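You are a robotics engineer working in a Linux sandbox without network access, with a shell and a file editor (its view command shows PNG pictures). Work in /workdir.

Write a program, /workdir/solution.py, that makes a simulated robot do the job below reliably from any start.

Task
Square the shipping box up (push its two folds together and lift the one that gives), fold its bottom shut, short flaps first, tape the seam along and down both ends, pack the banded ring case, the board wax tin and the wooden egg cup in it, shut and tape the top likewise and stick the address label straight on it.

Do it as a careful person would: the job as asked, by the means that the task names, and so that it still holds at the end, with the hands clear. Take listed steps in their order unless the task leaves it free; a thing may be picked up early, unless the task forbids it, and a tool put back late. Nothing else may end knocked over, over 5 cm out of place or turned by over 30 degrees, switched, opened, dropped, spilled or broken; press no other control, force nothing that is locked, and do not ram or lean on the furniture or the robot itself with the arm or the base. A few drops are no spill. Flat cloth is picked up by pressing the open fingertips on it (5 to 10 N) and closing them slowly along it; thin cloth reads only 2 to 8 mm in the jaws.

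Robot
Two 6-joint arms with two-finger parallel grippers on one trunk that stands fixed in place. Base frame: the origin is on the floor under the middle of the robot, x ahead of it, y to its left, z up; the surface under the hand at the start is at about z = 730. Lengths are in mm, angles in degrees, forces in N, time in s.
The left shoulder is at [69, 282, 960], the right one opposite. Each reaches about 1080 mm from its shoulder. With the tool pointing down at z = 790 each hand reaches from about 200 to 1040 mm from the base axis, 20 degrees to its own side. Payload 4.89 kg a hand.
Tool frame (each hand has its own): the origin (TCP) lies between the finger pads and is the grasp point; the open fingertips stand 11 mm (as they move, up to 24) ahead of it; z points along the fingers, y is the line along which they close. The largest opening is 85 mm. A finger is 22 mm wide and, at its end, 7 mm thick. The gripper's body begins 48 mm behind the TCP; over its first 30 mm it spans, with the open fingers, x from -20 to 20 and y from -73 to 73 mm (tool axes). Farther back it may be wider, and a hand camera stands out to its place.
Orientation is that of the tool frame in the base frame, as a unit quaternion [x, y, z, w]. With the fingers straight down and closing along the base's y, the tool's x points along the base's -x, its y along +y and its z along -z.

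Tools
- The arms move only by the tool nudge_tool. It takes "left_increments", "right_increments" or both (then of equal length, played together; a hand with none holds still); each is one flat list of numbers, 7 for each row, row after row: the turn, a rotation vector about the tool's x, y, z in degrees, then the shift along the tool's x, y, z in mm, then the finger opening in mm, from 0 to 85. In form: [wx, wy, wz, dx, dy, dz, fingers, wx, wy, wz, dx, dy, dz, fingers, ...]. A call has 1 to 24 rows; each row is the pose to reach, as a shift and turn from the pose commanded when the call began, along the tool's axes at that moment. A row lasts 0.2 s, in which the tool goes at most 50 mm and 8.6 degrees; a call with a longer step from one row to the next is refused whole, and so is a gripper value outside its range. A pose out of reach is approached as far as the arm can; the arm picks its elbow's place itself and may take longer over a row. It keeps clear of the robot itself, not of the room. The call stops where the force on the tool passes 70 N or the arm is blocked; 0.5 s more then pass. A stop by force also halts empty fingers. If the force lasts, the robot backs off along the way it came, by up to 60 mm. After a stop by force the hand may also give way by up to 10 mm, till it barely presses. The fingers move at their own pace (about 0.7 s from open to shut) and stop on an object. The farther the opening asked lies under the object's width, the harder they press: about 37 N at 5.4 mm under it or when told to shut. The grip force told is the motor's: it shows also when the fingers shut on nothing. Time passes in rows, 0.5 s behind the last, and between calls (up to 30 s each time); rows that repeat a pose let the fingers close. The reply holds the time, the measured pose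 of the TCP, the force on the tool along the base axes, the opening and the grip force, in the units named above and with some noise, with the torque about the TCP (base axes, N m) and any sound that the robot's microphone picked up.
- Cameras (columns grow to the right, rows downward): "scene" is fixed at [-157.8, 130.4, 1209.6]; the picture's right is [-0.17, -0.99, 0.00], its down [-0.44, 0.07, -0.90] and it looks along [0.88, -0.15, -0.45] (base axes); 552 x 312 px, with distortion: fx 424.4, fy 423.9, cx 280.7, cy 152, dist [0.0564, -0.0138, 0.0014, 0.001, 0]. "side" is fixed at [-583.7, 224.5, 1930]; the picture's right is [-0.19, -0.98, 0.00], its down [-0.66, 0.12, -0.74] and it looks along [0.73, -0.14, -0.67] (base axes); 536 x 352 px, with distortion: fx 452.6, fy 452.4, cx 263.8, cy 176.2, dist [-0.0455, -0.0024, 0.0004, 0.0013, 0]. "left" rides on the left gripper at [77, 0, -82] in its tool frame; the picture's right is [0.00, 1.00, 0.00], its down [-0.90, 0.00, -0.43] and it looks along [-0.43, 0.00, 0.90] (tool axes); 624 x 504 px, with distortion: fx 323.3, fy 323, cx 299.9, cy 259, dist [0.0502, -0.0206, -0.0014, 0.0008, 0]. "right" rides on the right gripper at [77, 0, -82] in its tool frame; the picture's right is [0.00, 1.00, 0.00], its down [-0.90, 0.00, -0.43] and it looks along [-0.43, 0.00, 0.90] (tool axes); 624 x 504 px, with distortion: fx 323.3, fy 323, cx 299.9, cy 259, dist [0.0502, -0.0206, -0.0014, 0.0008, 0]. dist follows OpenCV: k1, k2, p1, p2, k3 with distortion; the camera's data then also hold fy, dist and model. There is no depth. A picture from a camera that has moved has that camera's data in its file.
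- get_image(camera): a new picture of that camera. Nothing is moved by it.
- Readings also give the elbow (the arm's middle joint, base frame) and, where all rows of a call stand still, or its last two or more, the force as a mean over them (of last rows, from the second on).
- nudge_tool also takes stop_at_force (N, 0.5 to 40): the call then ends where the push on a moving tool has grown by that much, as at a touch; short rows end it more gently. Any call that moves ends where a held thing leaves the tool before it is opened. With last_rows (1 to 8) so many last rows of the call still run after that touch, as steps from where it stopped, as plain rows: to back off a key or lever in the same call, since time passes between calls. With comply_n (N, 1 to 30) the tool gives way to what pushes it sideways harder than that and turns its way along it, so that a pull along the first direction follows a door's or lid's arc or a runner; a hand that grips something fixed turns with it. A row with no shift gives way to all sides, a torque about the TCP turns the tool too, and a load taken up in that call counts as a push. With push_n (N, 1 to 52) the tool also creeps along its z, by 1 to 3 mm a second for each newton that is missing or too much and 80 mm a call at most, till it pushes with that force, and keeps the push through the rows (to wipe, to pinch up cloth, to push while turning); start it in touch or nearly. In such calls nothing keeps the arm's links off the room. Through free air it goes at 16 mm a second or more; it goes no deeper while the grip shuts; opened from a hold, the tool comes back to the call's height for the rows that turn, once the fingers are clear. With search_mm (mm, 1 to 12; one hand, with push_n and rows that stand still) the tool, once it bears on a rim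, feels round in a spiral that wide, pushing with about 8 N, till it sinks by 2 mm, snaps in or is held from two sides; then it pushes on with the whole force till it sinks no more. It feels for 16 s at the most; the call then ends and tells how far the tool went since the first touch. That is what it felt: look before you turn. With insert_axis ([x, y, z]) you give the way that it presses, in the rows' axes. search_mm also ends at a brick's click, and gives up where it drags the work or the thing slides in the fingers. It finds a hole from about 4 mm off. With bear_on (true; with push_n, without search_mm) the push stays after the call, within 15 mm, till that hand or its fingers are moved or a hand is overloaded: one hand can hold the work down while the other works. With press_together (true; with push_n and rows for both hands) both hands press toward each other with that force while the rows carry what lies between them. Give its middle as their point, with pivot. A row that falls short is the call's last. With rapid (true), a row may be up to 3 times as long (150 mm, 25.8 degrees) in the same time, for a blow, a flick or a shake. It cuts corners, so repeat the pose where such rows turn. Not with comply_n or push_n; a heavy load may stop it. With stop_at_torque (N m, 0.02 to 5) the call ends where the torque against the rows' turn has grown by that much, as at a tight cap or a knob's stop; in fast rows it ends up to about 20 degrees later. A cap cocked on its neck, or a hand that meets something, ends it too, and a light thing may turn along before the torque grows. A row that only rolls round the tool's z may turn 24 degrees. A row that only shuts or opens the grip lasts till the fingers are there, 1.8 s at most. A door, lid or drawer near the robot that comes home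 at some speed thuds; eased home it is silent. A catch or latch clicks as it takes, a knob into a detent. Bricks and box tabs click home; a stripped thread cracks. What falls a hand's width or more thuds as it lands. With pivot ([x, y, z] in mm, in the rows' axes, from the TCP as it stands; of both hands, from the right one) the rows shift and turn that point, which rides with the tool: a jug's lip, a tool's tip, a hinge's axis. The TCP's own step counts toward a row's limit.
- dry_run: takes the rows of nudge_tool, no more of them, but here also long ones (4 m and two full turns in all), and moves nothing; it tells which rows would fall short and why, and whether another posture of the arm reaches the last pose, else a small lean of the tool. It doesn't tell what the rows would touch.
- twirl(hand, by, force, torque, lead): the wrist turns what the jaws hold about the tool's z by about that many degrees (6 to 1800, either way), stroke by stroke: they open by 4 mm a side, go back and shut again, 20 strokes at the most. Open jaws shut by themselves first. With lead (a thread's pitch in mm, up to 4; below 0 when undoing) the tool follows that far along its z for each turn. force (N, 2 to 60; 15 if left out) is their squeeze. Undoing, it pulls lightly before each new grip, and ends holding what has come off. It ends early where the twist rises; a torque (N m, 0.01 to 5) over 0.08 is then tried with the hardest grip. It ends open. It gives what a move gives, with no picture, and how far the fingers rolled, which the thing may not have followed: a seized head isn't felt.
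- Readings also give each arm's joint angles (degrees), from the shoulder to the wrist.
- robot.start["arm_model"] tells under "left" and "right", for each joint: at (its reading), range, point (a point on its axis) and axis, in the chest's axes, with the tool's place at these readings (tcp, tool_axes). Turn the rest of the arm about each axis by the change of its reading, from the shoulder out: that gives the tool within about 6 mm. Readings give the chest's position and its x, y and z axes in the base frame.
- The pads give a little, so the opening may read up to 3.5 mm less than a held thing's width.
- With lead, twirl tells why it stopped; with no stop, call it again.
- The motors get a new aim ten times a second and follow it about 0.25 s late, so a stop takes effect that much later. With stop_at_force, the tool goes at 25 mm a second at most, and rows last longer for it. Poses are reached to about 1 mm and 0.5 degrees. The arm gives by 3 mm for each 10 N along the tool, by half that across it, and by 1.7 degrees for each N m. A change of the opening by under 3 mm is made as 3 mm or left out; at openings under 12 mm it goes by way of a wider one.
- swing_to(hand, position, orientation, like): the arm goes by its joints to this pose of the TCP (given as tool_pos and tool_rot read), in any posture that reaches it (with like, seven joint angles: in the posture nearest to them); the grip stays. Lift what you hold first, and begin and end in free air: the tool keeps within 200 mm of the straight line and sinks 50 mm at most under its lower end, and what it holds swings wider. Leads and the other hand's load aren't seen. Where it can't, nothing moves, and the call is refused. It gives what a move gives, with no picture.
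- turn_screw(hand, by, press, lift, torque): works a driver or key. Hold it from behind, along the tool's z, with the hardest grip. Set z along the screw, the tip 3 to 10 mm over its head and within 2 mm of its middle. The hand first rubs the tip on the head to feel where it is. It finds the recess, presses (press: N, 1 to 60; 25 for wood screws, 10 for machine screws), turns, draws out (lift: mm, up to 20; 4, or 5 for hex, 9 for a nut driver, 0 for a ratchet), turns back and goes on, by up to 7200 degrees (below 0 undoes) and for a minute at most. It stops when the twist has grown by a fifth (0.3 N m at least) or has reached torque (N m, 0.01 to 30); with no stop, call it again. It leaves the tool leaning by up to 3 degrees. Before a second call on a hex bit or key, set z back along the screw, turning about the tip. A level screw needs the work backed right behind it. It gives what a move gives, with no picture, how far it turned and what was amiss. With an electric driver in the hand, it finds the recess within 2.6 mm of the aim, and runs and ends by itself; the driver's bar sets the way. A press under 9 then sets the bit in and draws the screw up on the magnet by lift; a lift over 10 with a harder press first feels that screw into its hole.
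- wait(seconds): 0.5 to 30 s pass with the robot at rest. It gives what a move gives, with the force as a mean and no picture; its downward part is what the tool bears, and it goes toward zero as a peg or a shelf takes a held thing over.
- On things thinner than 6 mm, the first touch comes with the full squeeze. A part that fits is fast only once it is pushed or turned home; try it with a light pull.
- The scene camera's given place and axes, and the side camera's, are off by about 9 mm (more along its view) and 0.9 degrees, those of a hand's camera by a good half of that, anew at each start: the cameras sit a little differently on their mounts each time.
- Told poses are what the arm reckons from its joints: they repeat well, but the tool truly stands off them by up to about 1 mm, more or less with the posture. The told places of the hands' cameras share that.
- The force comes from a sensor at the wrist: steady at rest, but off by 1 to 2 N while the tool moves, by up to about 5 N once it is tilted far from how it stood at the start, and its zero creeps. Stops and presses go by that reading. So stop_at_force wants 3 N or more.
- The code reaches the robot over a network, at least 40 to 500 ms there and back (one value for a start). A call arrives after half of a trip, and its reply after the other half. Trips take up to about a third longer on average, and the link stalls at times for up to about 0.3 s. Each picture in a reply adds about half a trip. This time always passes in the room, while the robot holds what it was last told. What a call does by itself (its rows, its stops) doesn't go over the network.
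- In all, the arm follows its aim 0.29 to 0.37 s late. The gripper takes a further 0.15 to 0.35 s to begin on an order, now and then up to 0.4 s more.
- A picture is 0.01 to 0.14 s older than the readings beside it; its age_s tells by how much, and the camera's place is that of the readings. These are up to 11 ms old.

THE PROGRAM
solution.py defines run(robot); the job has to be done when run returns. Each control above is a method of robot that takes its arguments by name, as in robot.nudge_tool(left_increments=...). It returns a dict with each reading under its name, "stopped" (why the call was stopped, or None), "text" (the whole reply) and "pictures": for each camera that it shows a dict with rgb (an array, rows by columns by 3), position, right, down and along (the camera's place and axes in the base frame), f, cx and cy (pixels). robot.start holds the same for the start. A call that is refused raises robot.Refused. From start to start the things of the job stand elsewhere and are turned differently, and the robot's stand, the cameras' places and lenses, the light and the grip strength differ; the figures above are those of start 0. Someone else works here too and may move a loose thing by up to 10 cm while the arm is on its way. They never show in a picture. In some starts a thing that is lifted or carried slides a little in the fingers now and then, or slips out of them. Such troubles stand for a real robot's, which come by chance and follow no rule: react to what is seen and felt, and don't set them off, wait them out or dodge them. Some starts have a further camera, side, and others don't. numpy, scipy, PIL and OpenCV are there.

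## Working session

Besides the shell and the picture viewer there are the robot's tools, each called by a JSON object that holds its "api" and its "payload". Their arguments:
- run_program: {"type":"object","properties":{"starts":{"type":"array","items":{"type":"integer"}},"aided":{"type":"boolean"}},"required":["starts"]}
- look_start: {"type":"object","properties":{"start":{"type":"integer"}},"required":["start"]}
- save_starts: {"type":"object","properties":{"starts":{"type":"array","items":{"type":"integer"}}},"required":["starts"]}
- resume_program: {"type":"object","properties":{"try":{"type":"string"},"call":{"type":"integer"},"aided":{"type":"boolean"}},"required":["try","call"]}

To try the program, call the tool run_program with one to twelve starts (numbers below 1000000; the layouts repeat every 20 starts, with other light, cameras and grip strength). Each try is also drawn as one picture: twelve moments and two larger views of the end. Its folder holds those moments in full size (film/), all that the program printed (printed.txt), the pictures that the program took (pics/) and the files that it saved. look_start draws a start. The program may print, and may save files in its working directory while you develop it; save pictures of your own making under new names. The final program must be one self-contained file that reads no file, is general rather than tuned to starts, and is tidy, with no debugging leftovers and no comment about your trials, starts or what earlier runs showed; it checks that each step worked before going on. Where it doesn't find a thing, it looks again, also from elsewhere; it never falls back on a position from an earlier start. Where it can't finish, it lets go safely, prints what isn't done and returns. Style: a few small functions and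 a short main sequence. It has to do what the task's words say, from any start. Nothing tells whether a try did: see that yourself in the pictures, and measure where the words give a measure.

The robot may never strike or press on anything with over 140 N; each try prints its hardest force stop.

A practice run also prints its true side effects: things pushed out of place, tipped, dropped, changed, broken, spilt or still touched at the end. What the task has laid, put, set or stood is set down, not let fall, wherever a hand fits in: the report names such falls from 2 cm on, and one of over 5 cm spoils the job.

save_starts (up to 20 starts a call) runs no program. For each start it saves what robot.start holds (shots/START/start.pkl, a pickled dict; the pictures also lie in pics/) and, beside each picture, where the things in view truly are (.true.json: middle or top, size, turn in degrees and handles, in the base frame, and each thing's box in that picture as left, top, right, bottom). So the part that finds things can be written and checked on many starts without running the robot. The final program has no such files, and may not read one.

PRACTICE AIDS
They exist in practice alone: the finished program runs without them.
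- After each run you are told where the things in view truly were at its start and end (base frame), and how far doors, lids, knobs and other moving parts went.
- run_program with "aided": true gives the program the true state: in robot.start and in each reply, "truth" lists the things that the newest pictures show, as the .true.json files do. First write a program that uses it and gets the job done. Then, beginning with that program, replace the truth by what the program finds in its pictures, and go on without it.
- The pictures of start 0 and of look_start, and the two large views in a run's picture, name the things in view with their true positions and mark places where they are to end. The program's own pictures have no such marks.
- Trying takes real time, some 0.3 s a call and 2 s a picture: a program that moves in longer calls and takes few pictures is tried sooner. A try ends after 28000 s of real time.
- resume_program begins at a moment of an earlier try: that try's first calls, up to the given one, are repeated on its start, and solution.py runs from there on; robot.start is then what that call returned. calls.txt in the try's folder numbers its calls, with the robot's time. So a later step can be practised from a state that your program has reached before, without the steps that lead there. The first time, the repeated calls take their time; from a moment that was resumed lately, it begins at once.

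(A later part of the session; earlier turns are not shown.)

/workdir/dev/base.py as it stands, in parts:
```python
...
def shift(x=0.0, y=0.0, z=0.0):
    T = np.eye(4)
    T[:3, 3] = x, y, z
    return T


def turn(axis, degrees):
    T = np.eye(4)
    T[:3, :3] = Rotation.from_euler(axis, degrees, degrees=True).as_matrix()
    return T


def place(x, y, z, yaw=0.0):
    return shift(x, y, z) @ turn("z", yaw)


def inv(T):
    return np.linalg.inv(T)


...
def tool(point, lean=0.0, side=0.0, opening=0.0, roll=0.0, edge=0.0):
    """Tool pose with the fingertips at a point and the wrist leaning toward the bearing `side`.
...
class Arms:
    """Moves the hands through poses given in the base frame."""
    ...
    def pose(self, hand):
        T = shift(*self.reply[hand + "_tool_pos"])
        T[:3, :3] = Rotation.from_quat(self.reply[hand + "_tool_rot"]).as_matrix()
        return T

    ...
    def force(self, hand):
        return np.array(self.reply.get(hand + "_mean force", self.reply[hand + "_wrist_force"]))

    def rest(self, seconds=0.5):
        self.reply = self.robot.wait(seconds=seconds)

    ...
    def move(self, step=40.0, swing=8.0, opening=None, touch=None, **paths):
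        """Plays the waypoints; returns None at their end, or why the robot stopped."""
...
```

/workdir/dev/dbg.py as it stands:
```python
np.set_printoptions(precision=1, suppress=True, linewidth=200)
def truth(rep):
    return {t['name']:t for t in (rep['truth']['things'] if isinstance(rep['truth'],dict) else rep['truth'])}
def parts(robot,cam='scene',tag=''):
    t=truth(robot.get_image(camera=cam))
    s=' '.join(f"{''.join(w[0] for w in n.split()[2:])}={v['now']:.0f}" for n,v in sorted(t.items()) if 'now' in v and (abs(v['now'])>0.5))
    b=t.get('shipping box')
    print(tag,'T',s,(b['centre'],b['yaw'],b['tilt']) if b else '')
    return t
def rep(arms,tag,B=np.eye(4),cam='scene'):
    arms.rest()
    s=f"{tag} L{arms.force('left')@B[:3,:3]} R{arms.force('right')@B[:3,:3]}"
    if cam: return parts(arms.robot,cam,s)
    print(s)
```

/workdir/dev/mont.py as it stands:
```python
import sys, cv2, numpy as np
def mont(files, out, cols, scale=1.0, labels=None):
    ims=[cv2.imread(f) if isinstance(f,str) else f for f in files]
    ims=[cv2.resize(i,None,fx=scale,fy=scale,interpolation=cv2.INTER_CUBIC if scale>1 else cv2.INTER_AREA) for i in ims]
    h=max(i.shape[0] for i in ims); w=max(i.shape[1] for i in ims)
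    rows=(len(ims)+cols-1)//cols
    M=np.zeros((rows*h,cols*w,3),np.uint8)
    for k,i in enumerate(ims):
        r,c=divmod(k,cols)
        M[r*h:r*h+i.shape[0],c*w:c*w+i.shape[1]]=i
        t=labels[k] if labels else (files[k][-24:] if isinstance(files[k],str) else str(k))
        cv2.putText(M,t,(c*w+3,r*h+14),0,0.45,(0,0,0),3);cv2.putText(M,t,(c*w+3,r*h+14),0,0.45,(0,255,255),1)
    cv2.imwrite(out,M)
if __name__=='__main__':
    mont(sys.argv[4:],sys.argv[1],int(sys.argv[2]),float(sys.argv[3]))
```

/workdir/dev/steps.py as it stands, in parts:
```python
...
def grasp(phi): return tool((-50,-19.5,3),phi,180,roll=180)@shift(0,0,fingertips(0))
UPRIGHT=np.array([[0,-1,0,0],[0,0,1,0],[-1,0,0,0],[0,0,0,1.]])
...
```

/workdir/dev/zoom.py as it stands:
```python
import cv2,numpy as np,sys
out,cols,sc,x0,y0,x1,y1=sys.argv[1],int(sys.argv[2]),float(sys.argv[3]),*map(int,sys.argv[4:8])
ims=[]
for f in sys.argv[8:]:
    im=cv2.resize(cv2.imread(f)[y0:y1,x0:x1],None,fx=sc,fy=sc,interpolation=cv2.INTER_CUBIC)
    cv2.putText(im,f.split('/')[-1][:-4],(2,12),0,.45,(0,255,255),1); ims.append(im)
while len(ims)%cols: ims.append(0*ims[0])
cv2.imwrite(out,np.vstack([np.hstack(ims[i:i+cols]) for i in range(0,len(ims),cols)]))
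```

View /workdir/tmp/m.png

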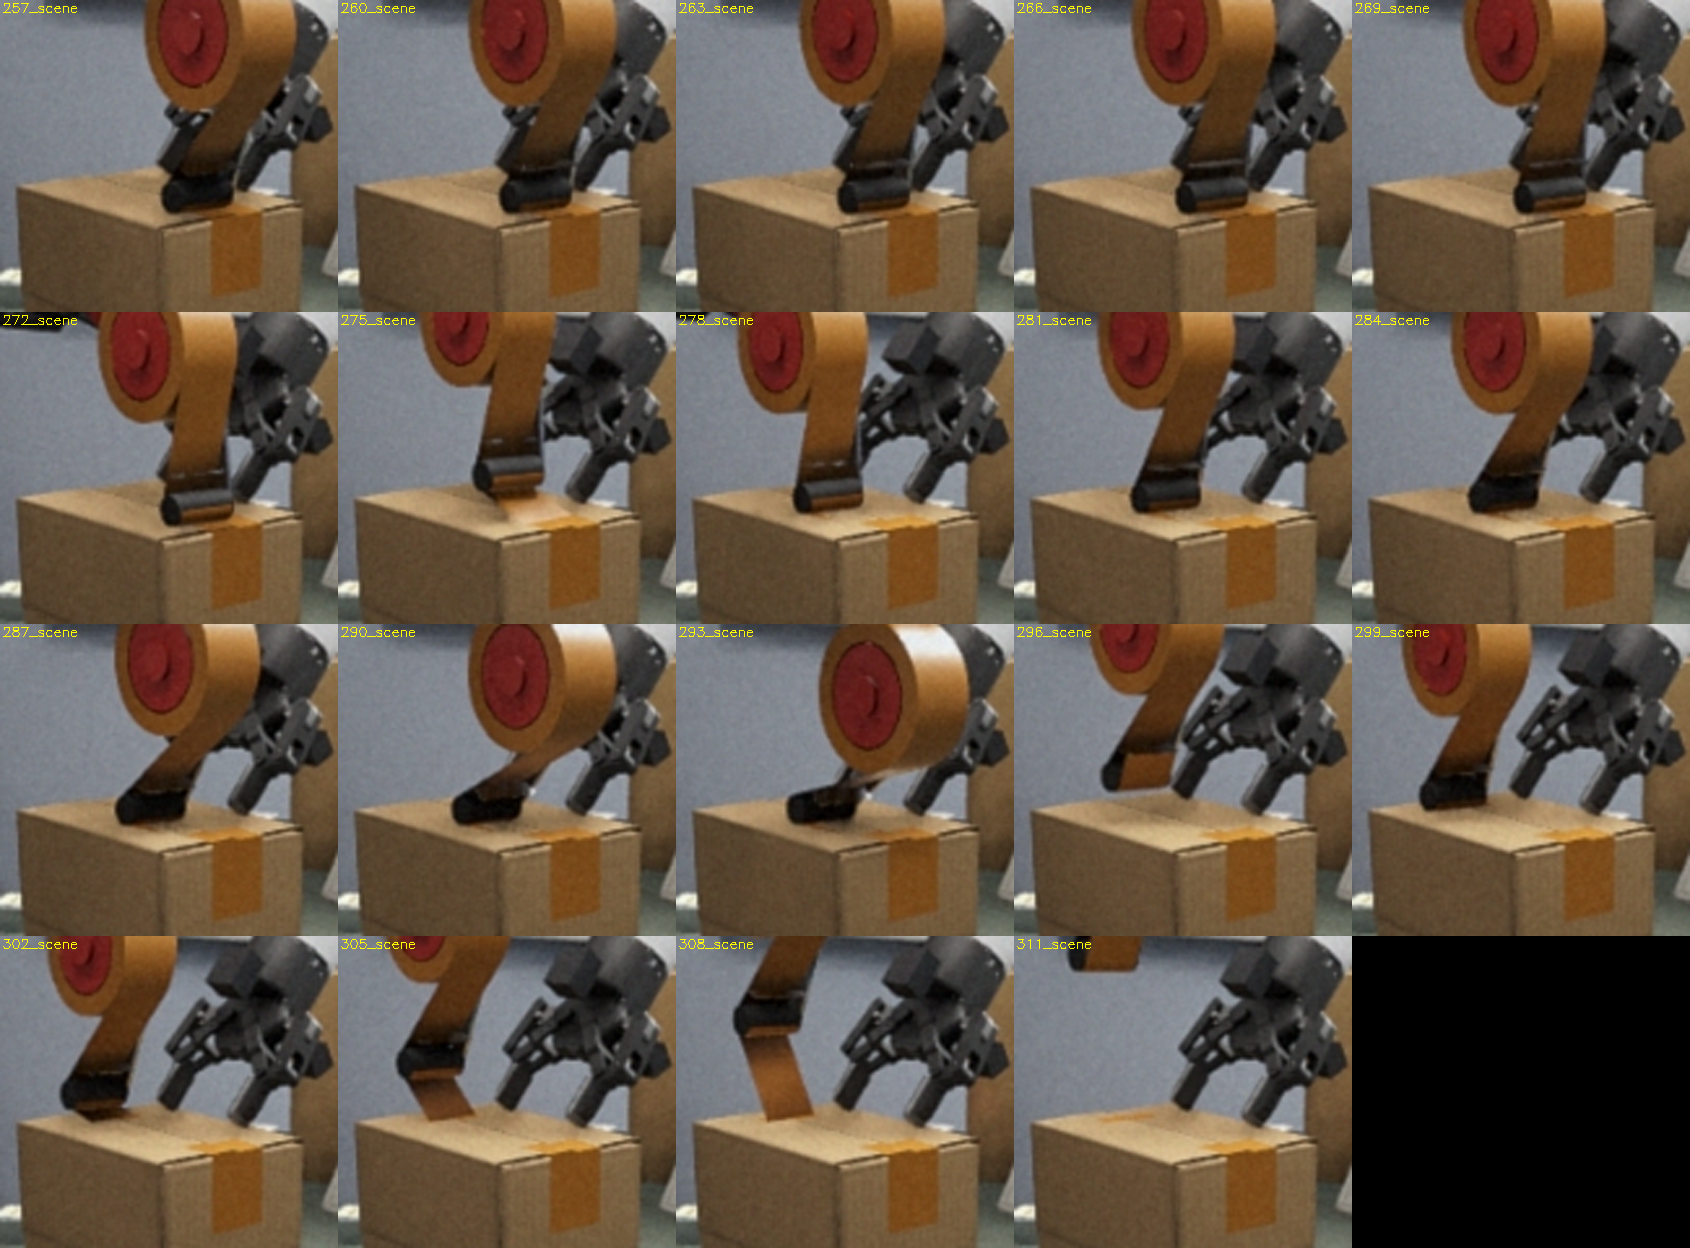

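```bash
cd /workdir; ls runs/024_start7/pics | grep png | tail -3;  ls runs/024_start7/film runs/025_start7/film; python3 dev/mont.py tmp/m.png 2 1.0 runs/024_start7/pics/297_left.png runs/024_start7/pics/298_right.png; cat runs/025_start7/printed.txt | head -5
```

```text
296_scene.png
297_left.png
298_right.png
runs/024_start7/film:
00_235s.png
01_262s.png
02_276s.png
03_295s.png
04_303s.png
05_309s.png
06_312s.png
07_319s.png
08_323s.png
09_331s.png
10_334s.png
11_339s.png

runs/025_start7/film:
00_275s.png
01_290s.png
02_295s.png
03_297s.png
04_303s.png
05_312s.png
06_318s.png
07_324s.png
08_335s.png
09_337s.png
10_343s.png
11_347s.png
20 (array([-69.8,  -1.1,  58.8]), 20.9) [-1.9  0.2  9.5] []
28 (array([-70.6,  -0.6,  58.9]), 29.2) [-2.4  0.1  8.8] []
32 (array([-70.7,  -0.4,  58.8]), 33.3) [-2.   0.1  8.6] []
36 (array([-71.4,  -0.3,  59. ]), 37.4) [-2.9  0.5  6.3] []
40 (array([-72.1,  -0.1,  59. ]), 41.6) [-3.8  0.4  5.8] []
```

View /workdir/tmp/m.png

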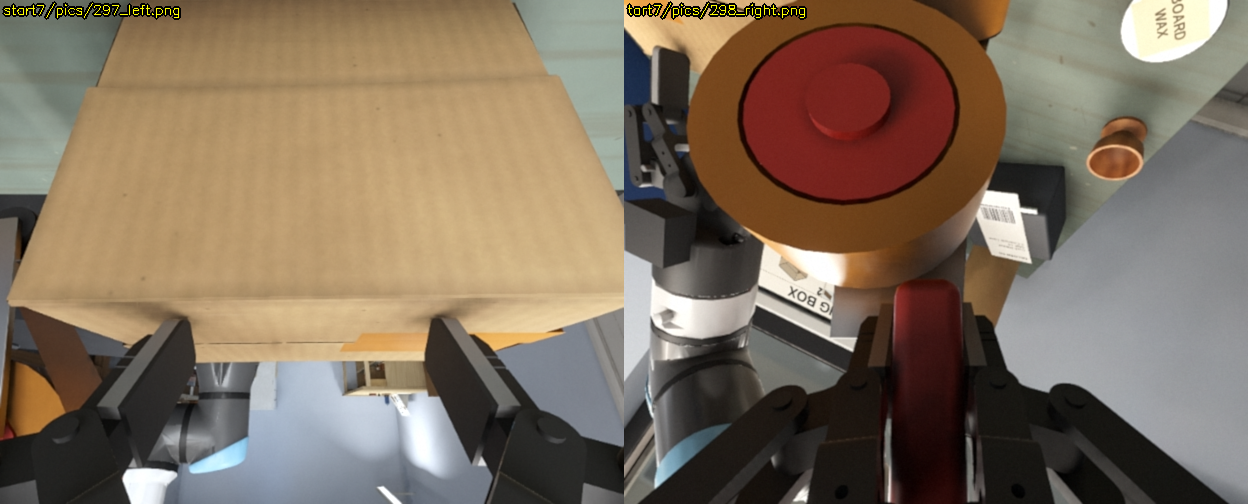

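View /workdir/runs/025_start7/film.png

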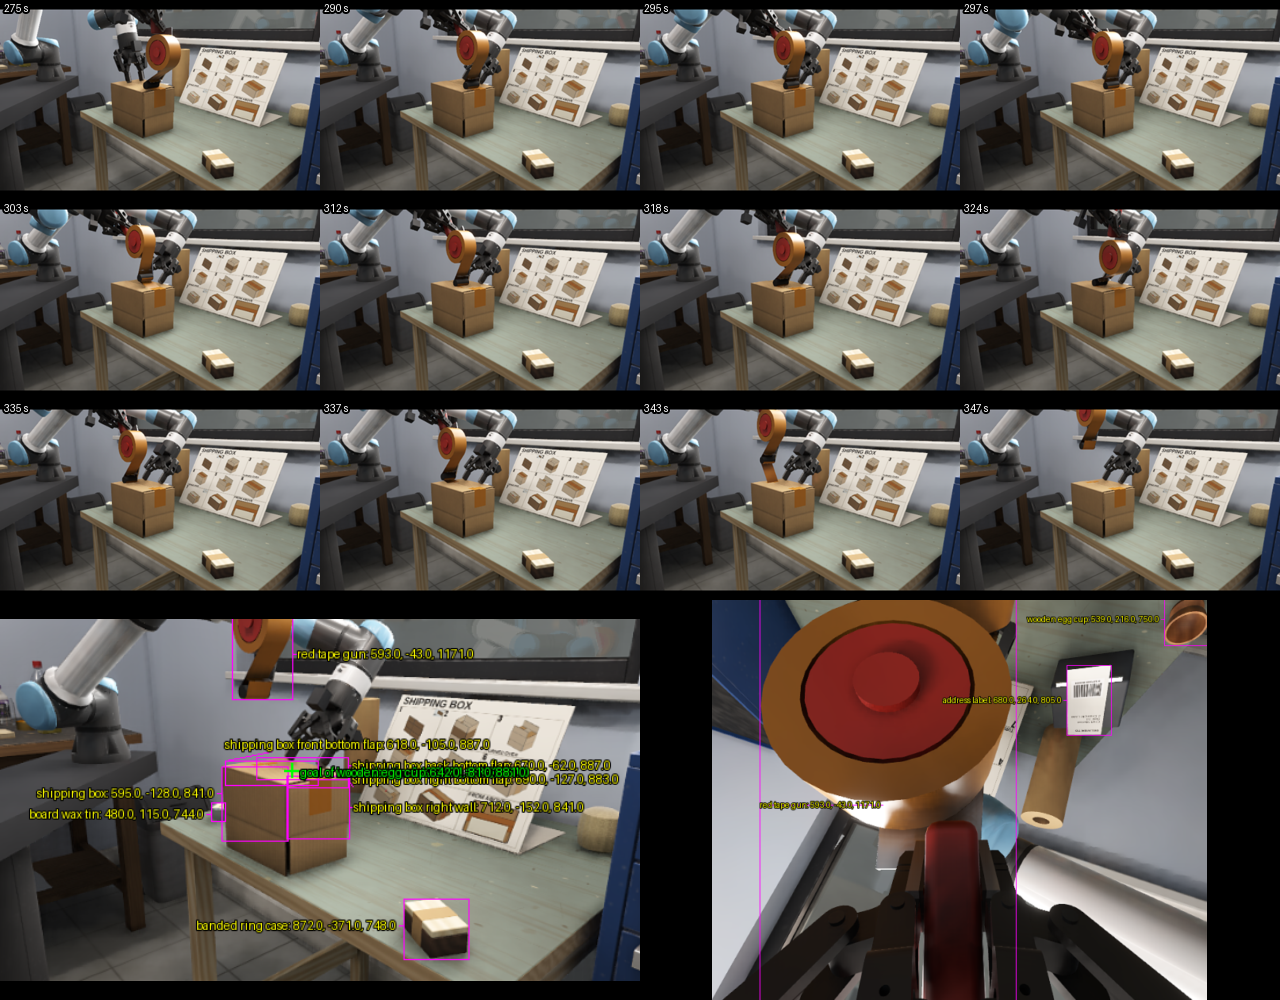

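```bash
cd /workdir; cat > dev/e15.py <<'E'
def run(robot):
    a=Arms(robot)
    B=place(643,-84,841.5,135)
    gun=lambda x,z,lean: B@shift(x,0,z)@turn('y',lean)@UPRIGHT@shift(-141.5,50.5,0)@grasp(46)
    def where(): 
        T=inv(B)@a.pose('right')@inv(UPRIGHT@shift(-141.5,50.5,0)@grasp(46)); return T[:3,3], round(float(np.degrees(np.arctan2(T[0,2],T[0,0]))),1)
    a.opening['right']=0; a.opening['left']=50
    def R(tag,cam='scene'):
        a.rest(); F=a.force('right')@B[:3,:3]; M=np.array(a.reply['right_ft_torque'])@B[:3,:3]*1000
        w=where(); r=(inv(B)@a.pose('right'))[:3,3]-w[0]
        if cam: robot.get_image(camera=cam)
        return F,M,r,w
    a.move(right=gun(-68,53,5),step=2)
    hold=lambda z: B@tool((0,-54,z),40,-90,85,edge=11)
    a.move(left=[shift(0,0,30)@a.aim['left'],hold(75)],opening=85,step=20)
    a.move(left=hold(38),step=5)
    x=-68
    for l,z in ((5,53),(5,53),(28,52),(45,48),(60,46),(20,53)):
        a.move(right=gun(x,75,l) if x>-68 else gun(x,z,l),step=4,swing=4)
        a.move(right=gun(x,z,l),step=4,swing=4)
        x+=26
        a.move(right=gun(x,z,l),step=3,swing=4); F,M,r,w=R(l,None)
        a.move(right=gun(x,85,l),step=4,swing=4); F0,M0,_,_=R(l)
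        F=F-F0; M=M-M0+np.cross(r,F)
        print(l,w,F,M,'contact y',M[0]/F[2],'x',-M[1]/F[2])
    a.move(right=gun(x+150,200,20),step=10)
    a.move(left=[hold(100),B@tool((0,0,170),0,0,85)@turn('y',20)]); robot.get_image(camera='left')
E
cat dev/base.py dev/dbg.py dev/steps.py dev/e15.py > solution.py
```

```text
(no output)
```

{"api": "resume_program", "payload": {"try": "runs/023_start7", "call": 209}}

```text
start 7: the program ran to its end; ended at 366 s after 49 calls; force stops 0; side effects: parcel gun is still touched; picture: runs/026_start7/film.png
truly, at the start (base frame, mm): shipping box middle [640.0, 17.0, 732.0], turned -60.0 degrees; banded ring case middle [872.0, -371.0, 748.0], turned -71.0 degrees; shipping box inside top [606.0, -3.0, 798.0], turned -60.0 degrees; board wax tin middle [480.0, 115.0, 744.0], turned 84.0 degrees; wooden egg cup middle [539.0, 216.0, 750.0], turned 129.0 degrees; address label middle [680.0, 264.0, 805.0], turned -22.0 degrees; label feeder middle [681.0, 267.0, 767.0], turned -22.0 degrees; shipping box back bottom flap middle [637.0, -135.0, 740.0], turned to 0.0 degrees (shut 90.0, open 0.0); shipping box right bottom flap middle [656.0, -159.0, 734.0], turned to -0.0 degrees (shut 90.0, open 0.0); shipping box left wall middle [625.0, 43.0, 738.0], turned to 2.0 degrees (shut 90.0, open 0.0); shipping box left bottom flap middle [560.0, 5.0, 738.0], turned to 0.0 degrees (shut 90.0, open 0.0); shipping box left top flap middle [690.0, 81.0, 738.0], turned to 0.0 degrees (shut 90.0, open 0.0); shipping box back wall middle [705.0, -95.0, 740.0], turned to 178.0 degrees (shut 90.0, open 0.0); shipping box right wall middle [721.0, -122.0, 734.0], turned to 2.0 degrees (shut 90.0, open 0.0);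 shipping box front bottom flap middle [572.0, -23.0, 732.0], turned to 0.0 degrees (shut 90.0, open 0.0); shipping box front top flap middle [708.0, 57.0, 732.0], turned to 0.0 degrees (shut 90.0, open 0.0)
truly, at the end (base frame, mm): shipping box middle [594.0, -128.0, 841.0], turned -45.0 degrees; banded ring case middle [872.0, -371.0, 748.0], turned -71.0 degrees; shipping box inside top [642.0, -81.0, 881.0], turned -45.0 degrees; board wax tin middle [480.0, 115.0, 744.0], turned 84.0 degrees; wooden egg cup middle [539.0, 216.0, 750.0], turned 129.0 degrees; address label middle [680.0, 264.0, 805.0], turned -22.0 degrees; red tape gun middle [475.0, 75.0, 1183.0], turned -53.0 degrees; shipping box back bottom flap middle [670.0, -62.0, 887.0], turned to 90.3 degrees (shut 90.0, open 0.0); shipping box front bottom flap middle [618.0, -105.0, 887.0], turned to 90.3 degrees (shut 90.0, open 0.0); shipping box right bottom flap middle [690.0, -128.0, 883.0], turned to 90.0 degrees (shut 90.0, open 0.0); shipping box left bottom flap middle [598.0, -39.0, 883.0], turned to 90.0 degrees (shut 90.0, open 0.0); shipping box back wall middle [694.0, -39.0, 841.0], turned to 93.0 degrees (shut 90.0, open 0.0); shipping box right wall middle [712.0, -152.0, 841.0], turned to 87.0 degrees (shut 90.0, open 0.0); shipping box left wall middle [576.0, -15.0, 841.0], turned to 87.0 degrees (shut 90.0, open 0.0); shipping box back top flap middle [693.0, -39.0, 763.0], turned to 1.4 degrees (shut 90.0, open 0.0); shipping box right top flap middle [712.0, -152.0, 767.0], turned to -0.0 degrees (shut 90.0, open 0.0)
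truly, parts that move: shipping box back bottom flap turns from 90 (shut) to 0 (open) degrees: 0 at the start, 0 to 90.4 on the way, 90.3 at the end; shipping box right bottom flap turns from 90 (shut) to 0 (open) degrees: -0 at the start, -0 to 90 on the way, 90 at the end; shipping box left wall turns from 90 (shut) to 0 (open) degrees: 2 at the start, 2 to 87 on the way, 87 at the end; shipping box left bottom flap turns from 90 (shut) to 0 (open) degrees: 0 at the start, 0 to 90 on the way, 90 at the end; shipping box left top flap turns from 90 (shut) to 0 (open) degrees: 0 at the start, 0 to 1.4 on the way, 1.3 at the end; shipping box back wall turns from 90 (shut) to 0 (open) degrees: 178 at the start, 93 to 178 on the way, 93 at the end; shipping box right wall turns from 90 (shut) to 0 (open) degrees: 2 at the start, 2 to 87 on the way, 87 at the end; shipping box front bottom flap turns from 90 (shut) to 0 (open) degrees: 0 at the start, 0 to 90.4 on the way, 90.3 at the end
5 (array([-44.1,  -1. ,  58.8]), 5.6) [-1.6  0.3 12.8] [-37.   17.6  13.8] contact y -2.901031189727044 x -1.380155154483387
5 (array([-18.8,  -0.9,  58.6]), 5.8) [-2.1  0.5 13.4] [ -39.6 -157.1   44.4] contact y -2.9497221373757525 x 11.696244012548975
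28 (array([ 4.5, -0.6, 58.8]), 29.9) [-1.9 -0.  11.8] [ -35.7 -232.3  127.9] contact y -3.036299254520595 x 19.754191829581675
45 (array([27.6,  0.2, 58.9]), 48.3) [-1.9  0.9 12.3] [-150.7 -202.2  231.3] contact y -12.2411475269683 x 16.423855181081052
60 (array([54.5,  0.7, 58.5]), 63.6) [-1.4  0.2 11.8] [-92.9 -42.7 101.3] contact y -7.897309956976464 x 3.6308962710088863
20 (array([81.8, -1.3, 59.1]), 21.7) [-1.5 -0.1 10.5] [ 52.  -99.5  14. ] contact y 4.939900644659021 x 9.45259230995732
SHORT right [12.6  0.2] [46.9, 3.7, 0.0, 96.5, 145.7, 105.7, -12.9] t: 364.1
left_tool_pos: [681.1, -47.0, 903.7]
left_tool_rot: [0.869, 0.359, -0.314, 0.13]
left_wrist_force: [-1.4, 0.5, 20.2]
left_ft_torque: [0.24, 0.02, -0.02]
left_gripper_width: 85.5
left_finger_force: 1.5
left_joint angles: [16.6, 51.2, 0.0, 53.7, 83.1, 55.8, -125.4]
left_elbow: [375.0, 319.1, 
SHORT left [62.2 79. ] [20.5, 52.5, 0.0, 38.0, 69.4, 65.4, -96.5] t: 365.9
left_tool_pos: [673.9, -60.6, 973.9]
left_tool_rot: [0.799, 0.535, -0.275, -0.012]
left_wrist_force: [0.3, -0.4, 0.3]
left_ft_torque: [0.06, -0.01, -0.03]
left_gripper_width: 84.7
left_finger_force: 0.2
left_joint angles: [20.5, 52.5, 0.0, 38.0, 69.4, 65.4, -96.5]
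left_elbow: [373.0, 295.1,
```

```bash
cd /workdir; python3 dev/zoom.py tmp/m.png 3 4 185 75 315 175 $(ls runs/026_start7/pics/*scene.png | tail -6); python3 - <<'E'
import cv2,glob,numpy as np
a=cv2.imread('tmp/m.png'); b=cv2.imread(sorted(glob.glob('runs/026_start7/pics/*left.png'))[-1])
c=np.zeros((504,a.shape[1],3),np.uint8); c[:,:624]=b
cv2.imwrite('tmp/m.png',np.vstack([a,c]))
E
```

```text
(no output)
```

View /workdir/tmp/m.png

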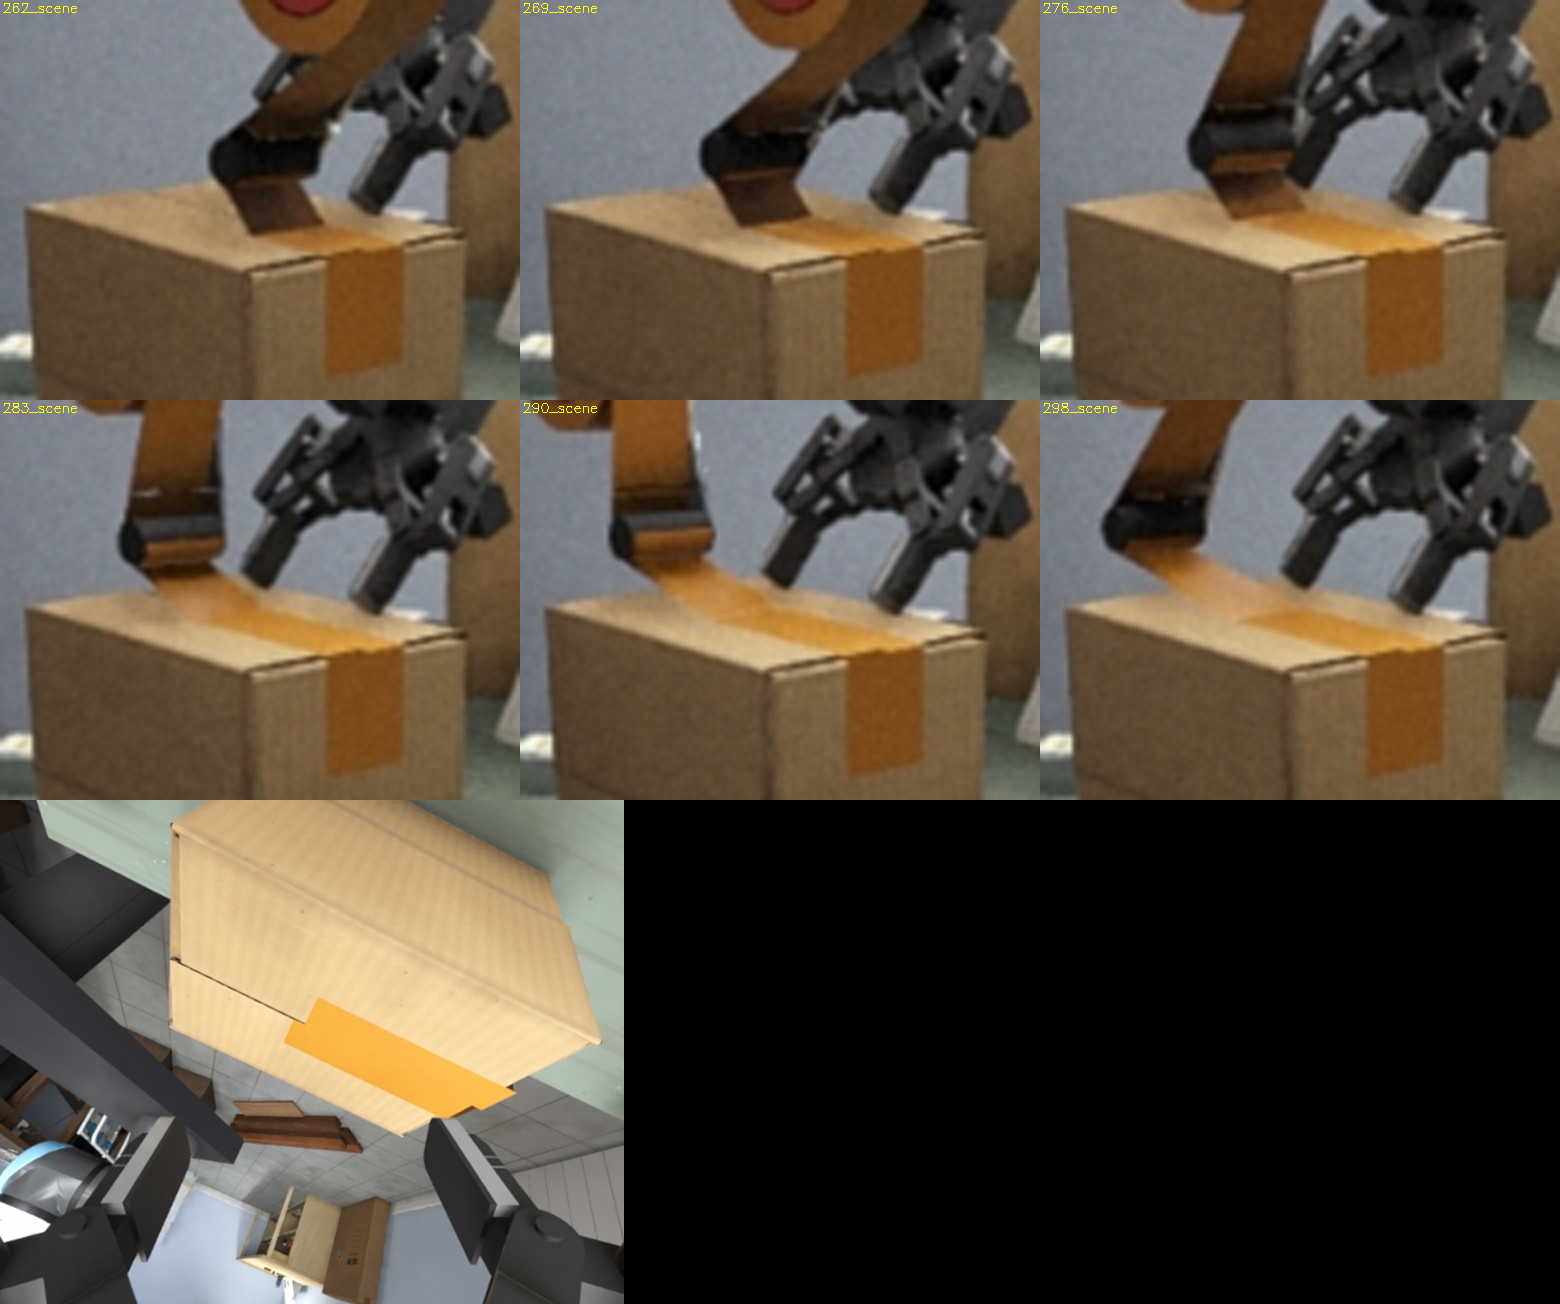

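```bash
cd /workdir; cat > dev/e16.py <<'E'
def run(robot):
    a=Arms(robot)
    B=place(643,-84,841.5,135)
    gun=lambda x,z,lean: B@shift(x,0,z)@turn('y',lean)@UPRIGHT@shift(-141.5,50.5,0)@grasp(46)
    a.opening['right']=0; a.opening['left']=50
    hold=lambda z: B@tool((0,-54,z),40,-90,85,edge=11)
    a.move(left=[shift(0,0,30)@a.aim['left'],hold(75)],opening=85,step=20)
    a.move(right=gun(-50,100,0),step=6)
    for p in ((-50,-50,140),(-50,-50,200)):
        a.move(left=B@tool(p,64.5,-90,85),step=20); a.rest()
        robot.get_image(camera='left'); print(a.pose('right').tolist())
    a.move(left=B@tool((-50,-50,140),64.5,-90,85),step=20)
    for yaw in (-50,50):
        a.move(right=B@shift(-50,0,100)@turn('z',yaw*.5)@inv(shift(-50,0,100))@inv(B)@gun(-50,100,0),step=10); a.rest()
        robot.get_image(camera='left'); print(a.pose('right').tolist())
E
cat dev/base.py dev/dbg.py dev/steps.py dev/e16.py > solution.py
```

```text
(no output)
```

{"api": "resume_program", "payload": {"try": "runs/023_start7", "call": 209}}

```text
start 7: the program ran to its end; ended at 294 s after 15 calls; force stops 0; side effects: parcel gun is still touched; picture: runs/027_start7/film.png
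truly, at the start (base frame, mm): shipping box middle [640.0, 17.0, 732.0], turned -60.0 degrees; banded ring case middle [872.0, -371.0, 748.0], turned -71.0 degrees; shipping box inside top [606.0, -3.0, 798.0], turned -60.0 degrees; board wax tin middle [480.0, 115.0, 744.0], turned 84.0 degrees; wooden egg cup middle [539.0, 216.0, 750.0], turned 129.0 degrees; address label middle [680.0, 264.0, 805.0], turned -22.0 degrees; label feeder middle [681.0, 267.0, 767.0], turned -22.0 degrees; shipping box back bottom flap middle [637.0, -135.0, 740.0], turned to 0.0 degrees (shut 90.0, open 0.0); shipping box right bottom flap middle [656.0, -159.0, 734.0], turned to -0.0 degrees (shut 90.0, open 0.0); shipping box left wall middle [625.0, 43.0, 738.0], turned to 2.0 degrees (shut 90.0, open 0.0); shipping box left bottom flap middle [560.0, 5.0, 738.0], turned to 0.0 degrees (shut 90.0, open 0.0); shipping box left top flap middle [690.0, 81.0, 738.0], turned to 0.0 degrees (shut 90.0, open 0.0); shipping box back wall middle [705.0, -95.0, 740.0], turned to 178.0 degrees (shut 90.0, open 0.0); shipping box right wall middle [721.0, -122.0, 734.0], turned to 2.0 degrees (shut 90.0, open 0.0); shipping box front bottom flap middle [572.0, -23.0, 732.0], turned to 0.0 degrees (shut 90.0, open 0.0); shipping box front top flap middle [708.0, 57.0, 732.0], turned to 0.0 degrees (shut 90.0, open 0.0)
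truly, at the end (base frame, mm): shipping box middle [594.0, -129.0, 841.0], turned -45.0 degrees; banded ring case middle [872.0, -371.0, 748.0], turned -71.0 degrees; shipping box inside top [641.0, -82.0, 881.0], turned -45.0 degrees; board wax tin middle [480.0, 115.0, 744.0], turned 84.0 degrees; wooden egg cup middle [539.0, 216.0, 750.0], turned 129.0 degrees; address label middle [680.0, 264.0, 805.0], turned -22.0 degrees; red tape gun middle [723.0, -142.0, 1084.0], turned -93.0 degrees; shipping box back bottom flap middle [670.0, -63.0, 887.0], turned to 90.3 degrees (shut 90.0, open 0.0); shipping box right bottom flap middle [689.0, -128.0, 883.0], turned to 90.0 degrees (shut 90.0, open 0.0); shipping box front bottom flap middle [617.0, -105.0, 887.0], turned to 90.3 degrees (shut 90.0, open 0.0); shipping box back wall middle [693.0, -39.0, 841.0], turned to 93.0 degrees (shut 90.0, open 0.0); shipping box left bottom flap middle [597.0, -40.0, 883.0], turned to 90.0 degrees (shut 90.0, open 0.0); shipping box right wall middle [712.0, -153.0, 841.0], turned to 87.0 degrees (shut 90.0, open 0.0); shipping box left wall middle [575.0, -15.0, 841.0], turned to 87.0 degrees (shut 90.0, open 0.0); shipping box back top flap middle [693.0, -40.0, 763.0], turned to 0.9 degrees (shut 90.0, open 0.0); shipping box right top flap middle [712.0, -153.0, 767.0], turned to -0.0 degrees (shut 90.0, open 0.0)
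truly, parts that move: shipping box back bottom flap turns from 90 (shut) to 0 (open) degrees: 0 at the start, 0 to 90.4 on the way, 90.3 at the end; shipping box right bottom flap turns from 90 (shut) to 0 (open) degrees: -0 at the start, -0 to 90 on the way, 90 at the end; shipping box left wall turns from 90 (shut) to 0 (open) degrees: 2 at the start, 2 to 87 on the way, 87 at the end; shipping box left bottom flap turns from 90 (shut) to 0 (open) degrees: 0 at the start, 0 to 90 on the way, 90 at the end; shipping box left top flap turns from 90 (shut) to 0 (open) degrees: 0 at the start, 0 to 1.4 on the way, 1.4 at the end; shipping box back wall turns from 90 (shut) to 0 (open) degrees: 178 at the start, 93 to 178 on the way, 93 at the end; shipping box right wall turns from 90 (shut) to 0 (open) degrees: 2 at the start, 2 to 87 on the way, 87 at the end; shipping box front bottom flap turns from 90 (shut) to 0 (open) degrees: 0 at the start, 0 to 90.3 on the way, 90.3 at the end
SHORT left [9.7 3.2] [14.3, 74.7, 0.0, 1.8, 33.6, 41.0, -140.9] t: 283.5
left_tool_pos: [715.1, -73.3, 979.2]
left_tool_rot: [0.795, 0.33, -0.471, 0.195]
left_wrist_force: [-1.2, -1.5, 0.9]
left_ft_torque: [0.17, -0.19, -0.03]
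left_gripper_width: 84.7
left_finger_force: 0.1
left_joint angles: [14.3, 74.7, 0.0, 1.8, 33.6, 41.0, -140.9]
left_elbow: [455.9, 312.0, 
[[-0.5029314677538547, -0.7085662057717365, 0.4949685553458911, 697.7], [-0.5089404016555817, 0.7056332380343816, 0.49301257686165445, -143.0], [-0.6985983154185302, -0.003957956462478873, -0.7155031294655757, 1132.4], [0.0, 0.0, 0.0, 1.0]]
SHORT left [59.7  2.9] [14.2, 74.5, 0.0, 1.1, 32.5, 40.6, -141.4] t: 285.6
left_tool_pos: [713.6, -73.0, 987.1]
left_tool_rot: [0.793, 0.329, -0.472, 0.199]
left_wrist_force: [-1.2, -1.3, 0.8]
left_ft_torque: [0.14, -0.2, -0.02]
left_gripper_width: 84.7
left_finger_force: 0.1
left_joint angles: [14.2, 74.5, 0.0, 1.1, 32.5, 40.6, -141.4]
left_elbow: [455.0, 313.0, 
[[-0.5029314677538547, -0.7085662057717365, 0.4949685553458911, 697.7], [-0.5089404016555817, 0.7056332380343816, 0.49301257686165445, -143.0], [-0.6985983154185302, -0.003957956462478873, -0.7155031294655757, 1132.4], [0.0, 0.0, 0.0, 1.0]]
SHORT left [8.  2.5] [14.1, 74.3, 0.0, 1.8, 32.5, 40.3, -141.2] t: 287.9
left_tool_pos: [713.8, -73.1, 986.7]
left_tool_rot: [0.79, 0.332, -0.475, 0.2]
left_wrist_force: [-1.3, -1.1, 0.7]
left_ft_torque: [0.12, -0.19, 0.0]
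left_gripper_width: 84.7
left_finger_force: 0.0
left_joint angles: [14.1, 74.3, 0.0, 1.8, 32.5, 40.3, -141.2]
left_elbow: [455.0, 313.2, 1075
[[-0.6741037273197616, -0.3449773372406368, 0.6531269414164175, 685.6], [-0.24593638446587202, 0.9386077934322945, 0.24193119869916363, -149.5], [-0.6964908180367199, 0.002459044228836943, -0.7175614910877126, 1133.0], [0.0, 0.0, 0.0, 1.0]]
[[-0.24360343761209644, -0.9396839163438448, 0.2401072730015956, 706.2], [-0.6741592568427004, 0.34203560912100267, 0.6546151071481028, -132.5], [-0.6972565249582586, -0.0024040503151943615, -0.7168176608770284, 1132.7], [0.0, 0.0, 0.0, 1.0]]
```

```bash
cd /workdir; python3 dev/mont.py tmp/m.png 2 1.3 $(ls runs/027_start7/pics/*left.png | tail -4)
```

```text
(no output)
```

View /workdir/tmp/m.png

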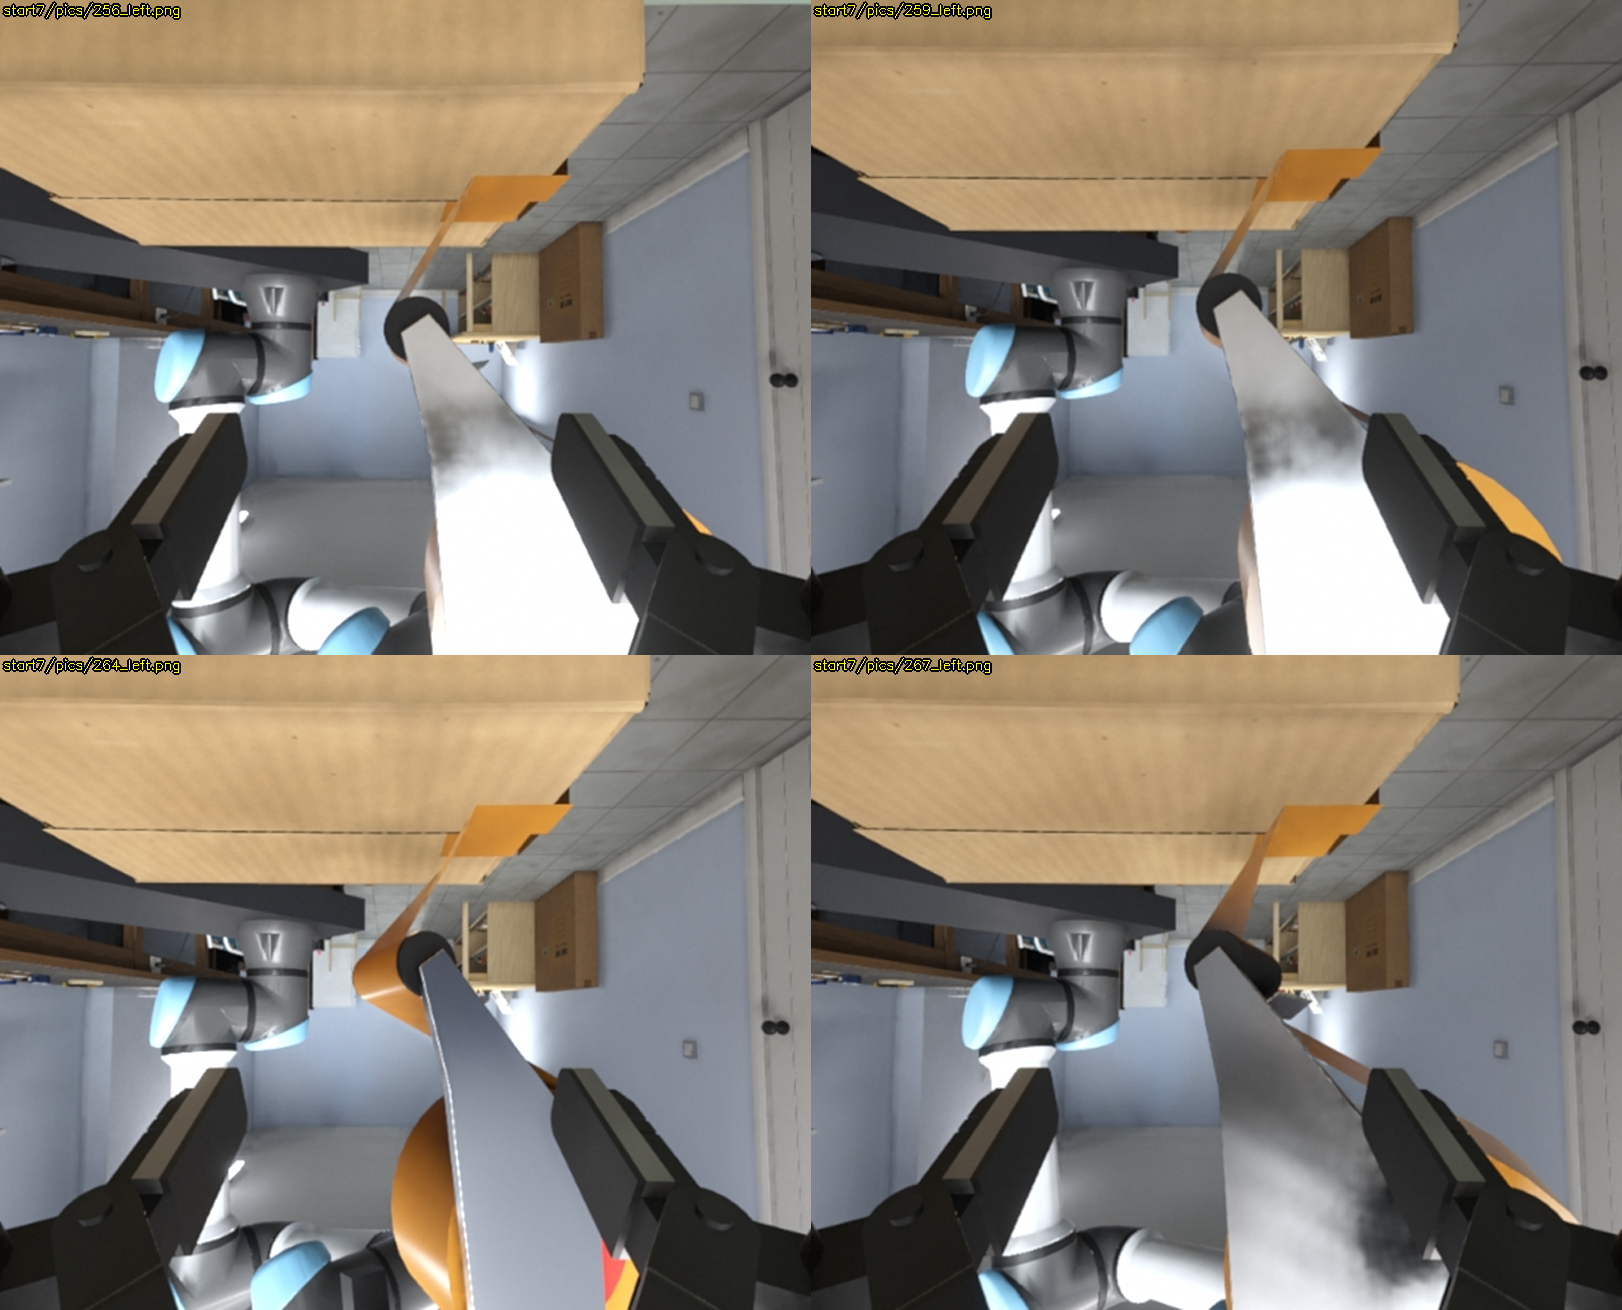

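```bash
cd /workdir; cat > dev/e15.py <<'E'
def run(robot):
    a=Arms(robot)
    B=place(643,-84,841.5,135)
    gun=lambda x,z,lean,roll=0: B@shift(x,0,z)@turn('x',roll)@turn('y',lean)@UPRIGHT@shift(-141.5,50.5,0)@grasp(46)
    def where(): 
        T=inv(B)@a.pose('right')@inv(UPRIGHT@shift(-141.5,50.5,0)@grasp(46)); return T[:3,3], round(float(np.degrees(np.arctan2(T[0,2],T[0,0]))),1)
    a.opening['right']=0; a.opening['left']=50
    def R(tag,cam='scene'):
        a.rest(); F=a.force('right')@B[:3,:3]; M=np.array(a.reply['right_ft_torque'])@B[:3,:3]*1000
        w=where(); r=(inv(B)@a.pose('right'))[:3,3]-w[0]
        if cam: robot.get_image(camera=cam)
        return F,M,r,w
    a.move(right=gun(-68,53,5),step=2)
    hold=lambda z: B@tool((0,-56,z),40,-90,85,edge=11)
    a.move(left=[shift(0,0,30)@a.aim['left'],hold(75)],opening=85,step=20)
    a.move(left=hold(38),step=5)
    x=-68
    for l,z,ro in ((45,41,0),(45,49,3),(45,49,-3),(60,38,0),(15,55.5,0)):
        a.move(right=gun(x,75,l,ro),step=4,swing=4)
        a.move(right=gun(x,z,l,ro),step=4,swing=4)
        a.move(right=gun(x+34,z,l,ro),step=3,swing=4); F,M,r,w=R(l,None)
        a.move(right=gun(x+32,90,l,ro),step=4,swing=4); F0,M0,_,_=R(l)
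        F=F-F0; M=M-M0+np.cross(r+[0,0,12],F)
        print(l,w,F,M,'contact y',M[0]/F[2],'x',-M[1]/F[2])
        a.move(right=[gun(x-5,75,15),gun(x-5,52,15),gun(x+33,52,15),gun(x+30,90,15)],step=4,swing=4); robot.get_image(camera='scene')
        x+=30
E
cat dev/base.py dev/dbg.py dev/steps.py dev/e15.py > solution.py
```

```text
(no output)
```

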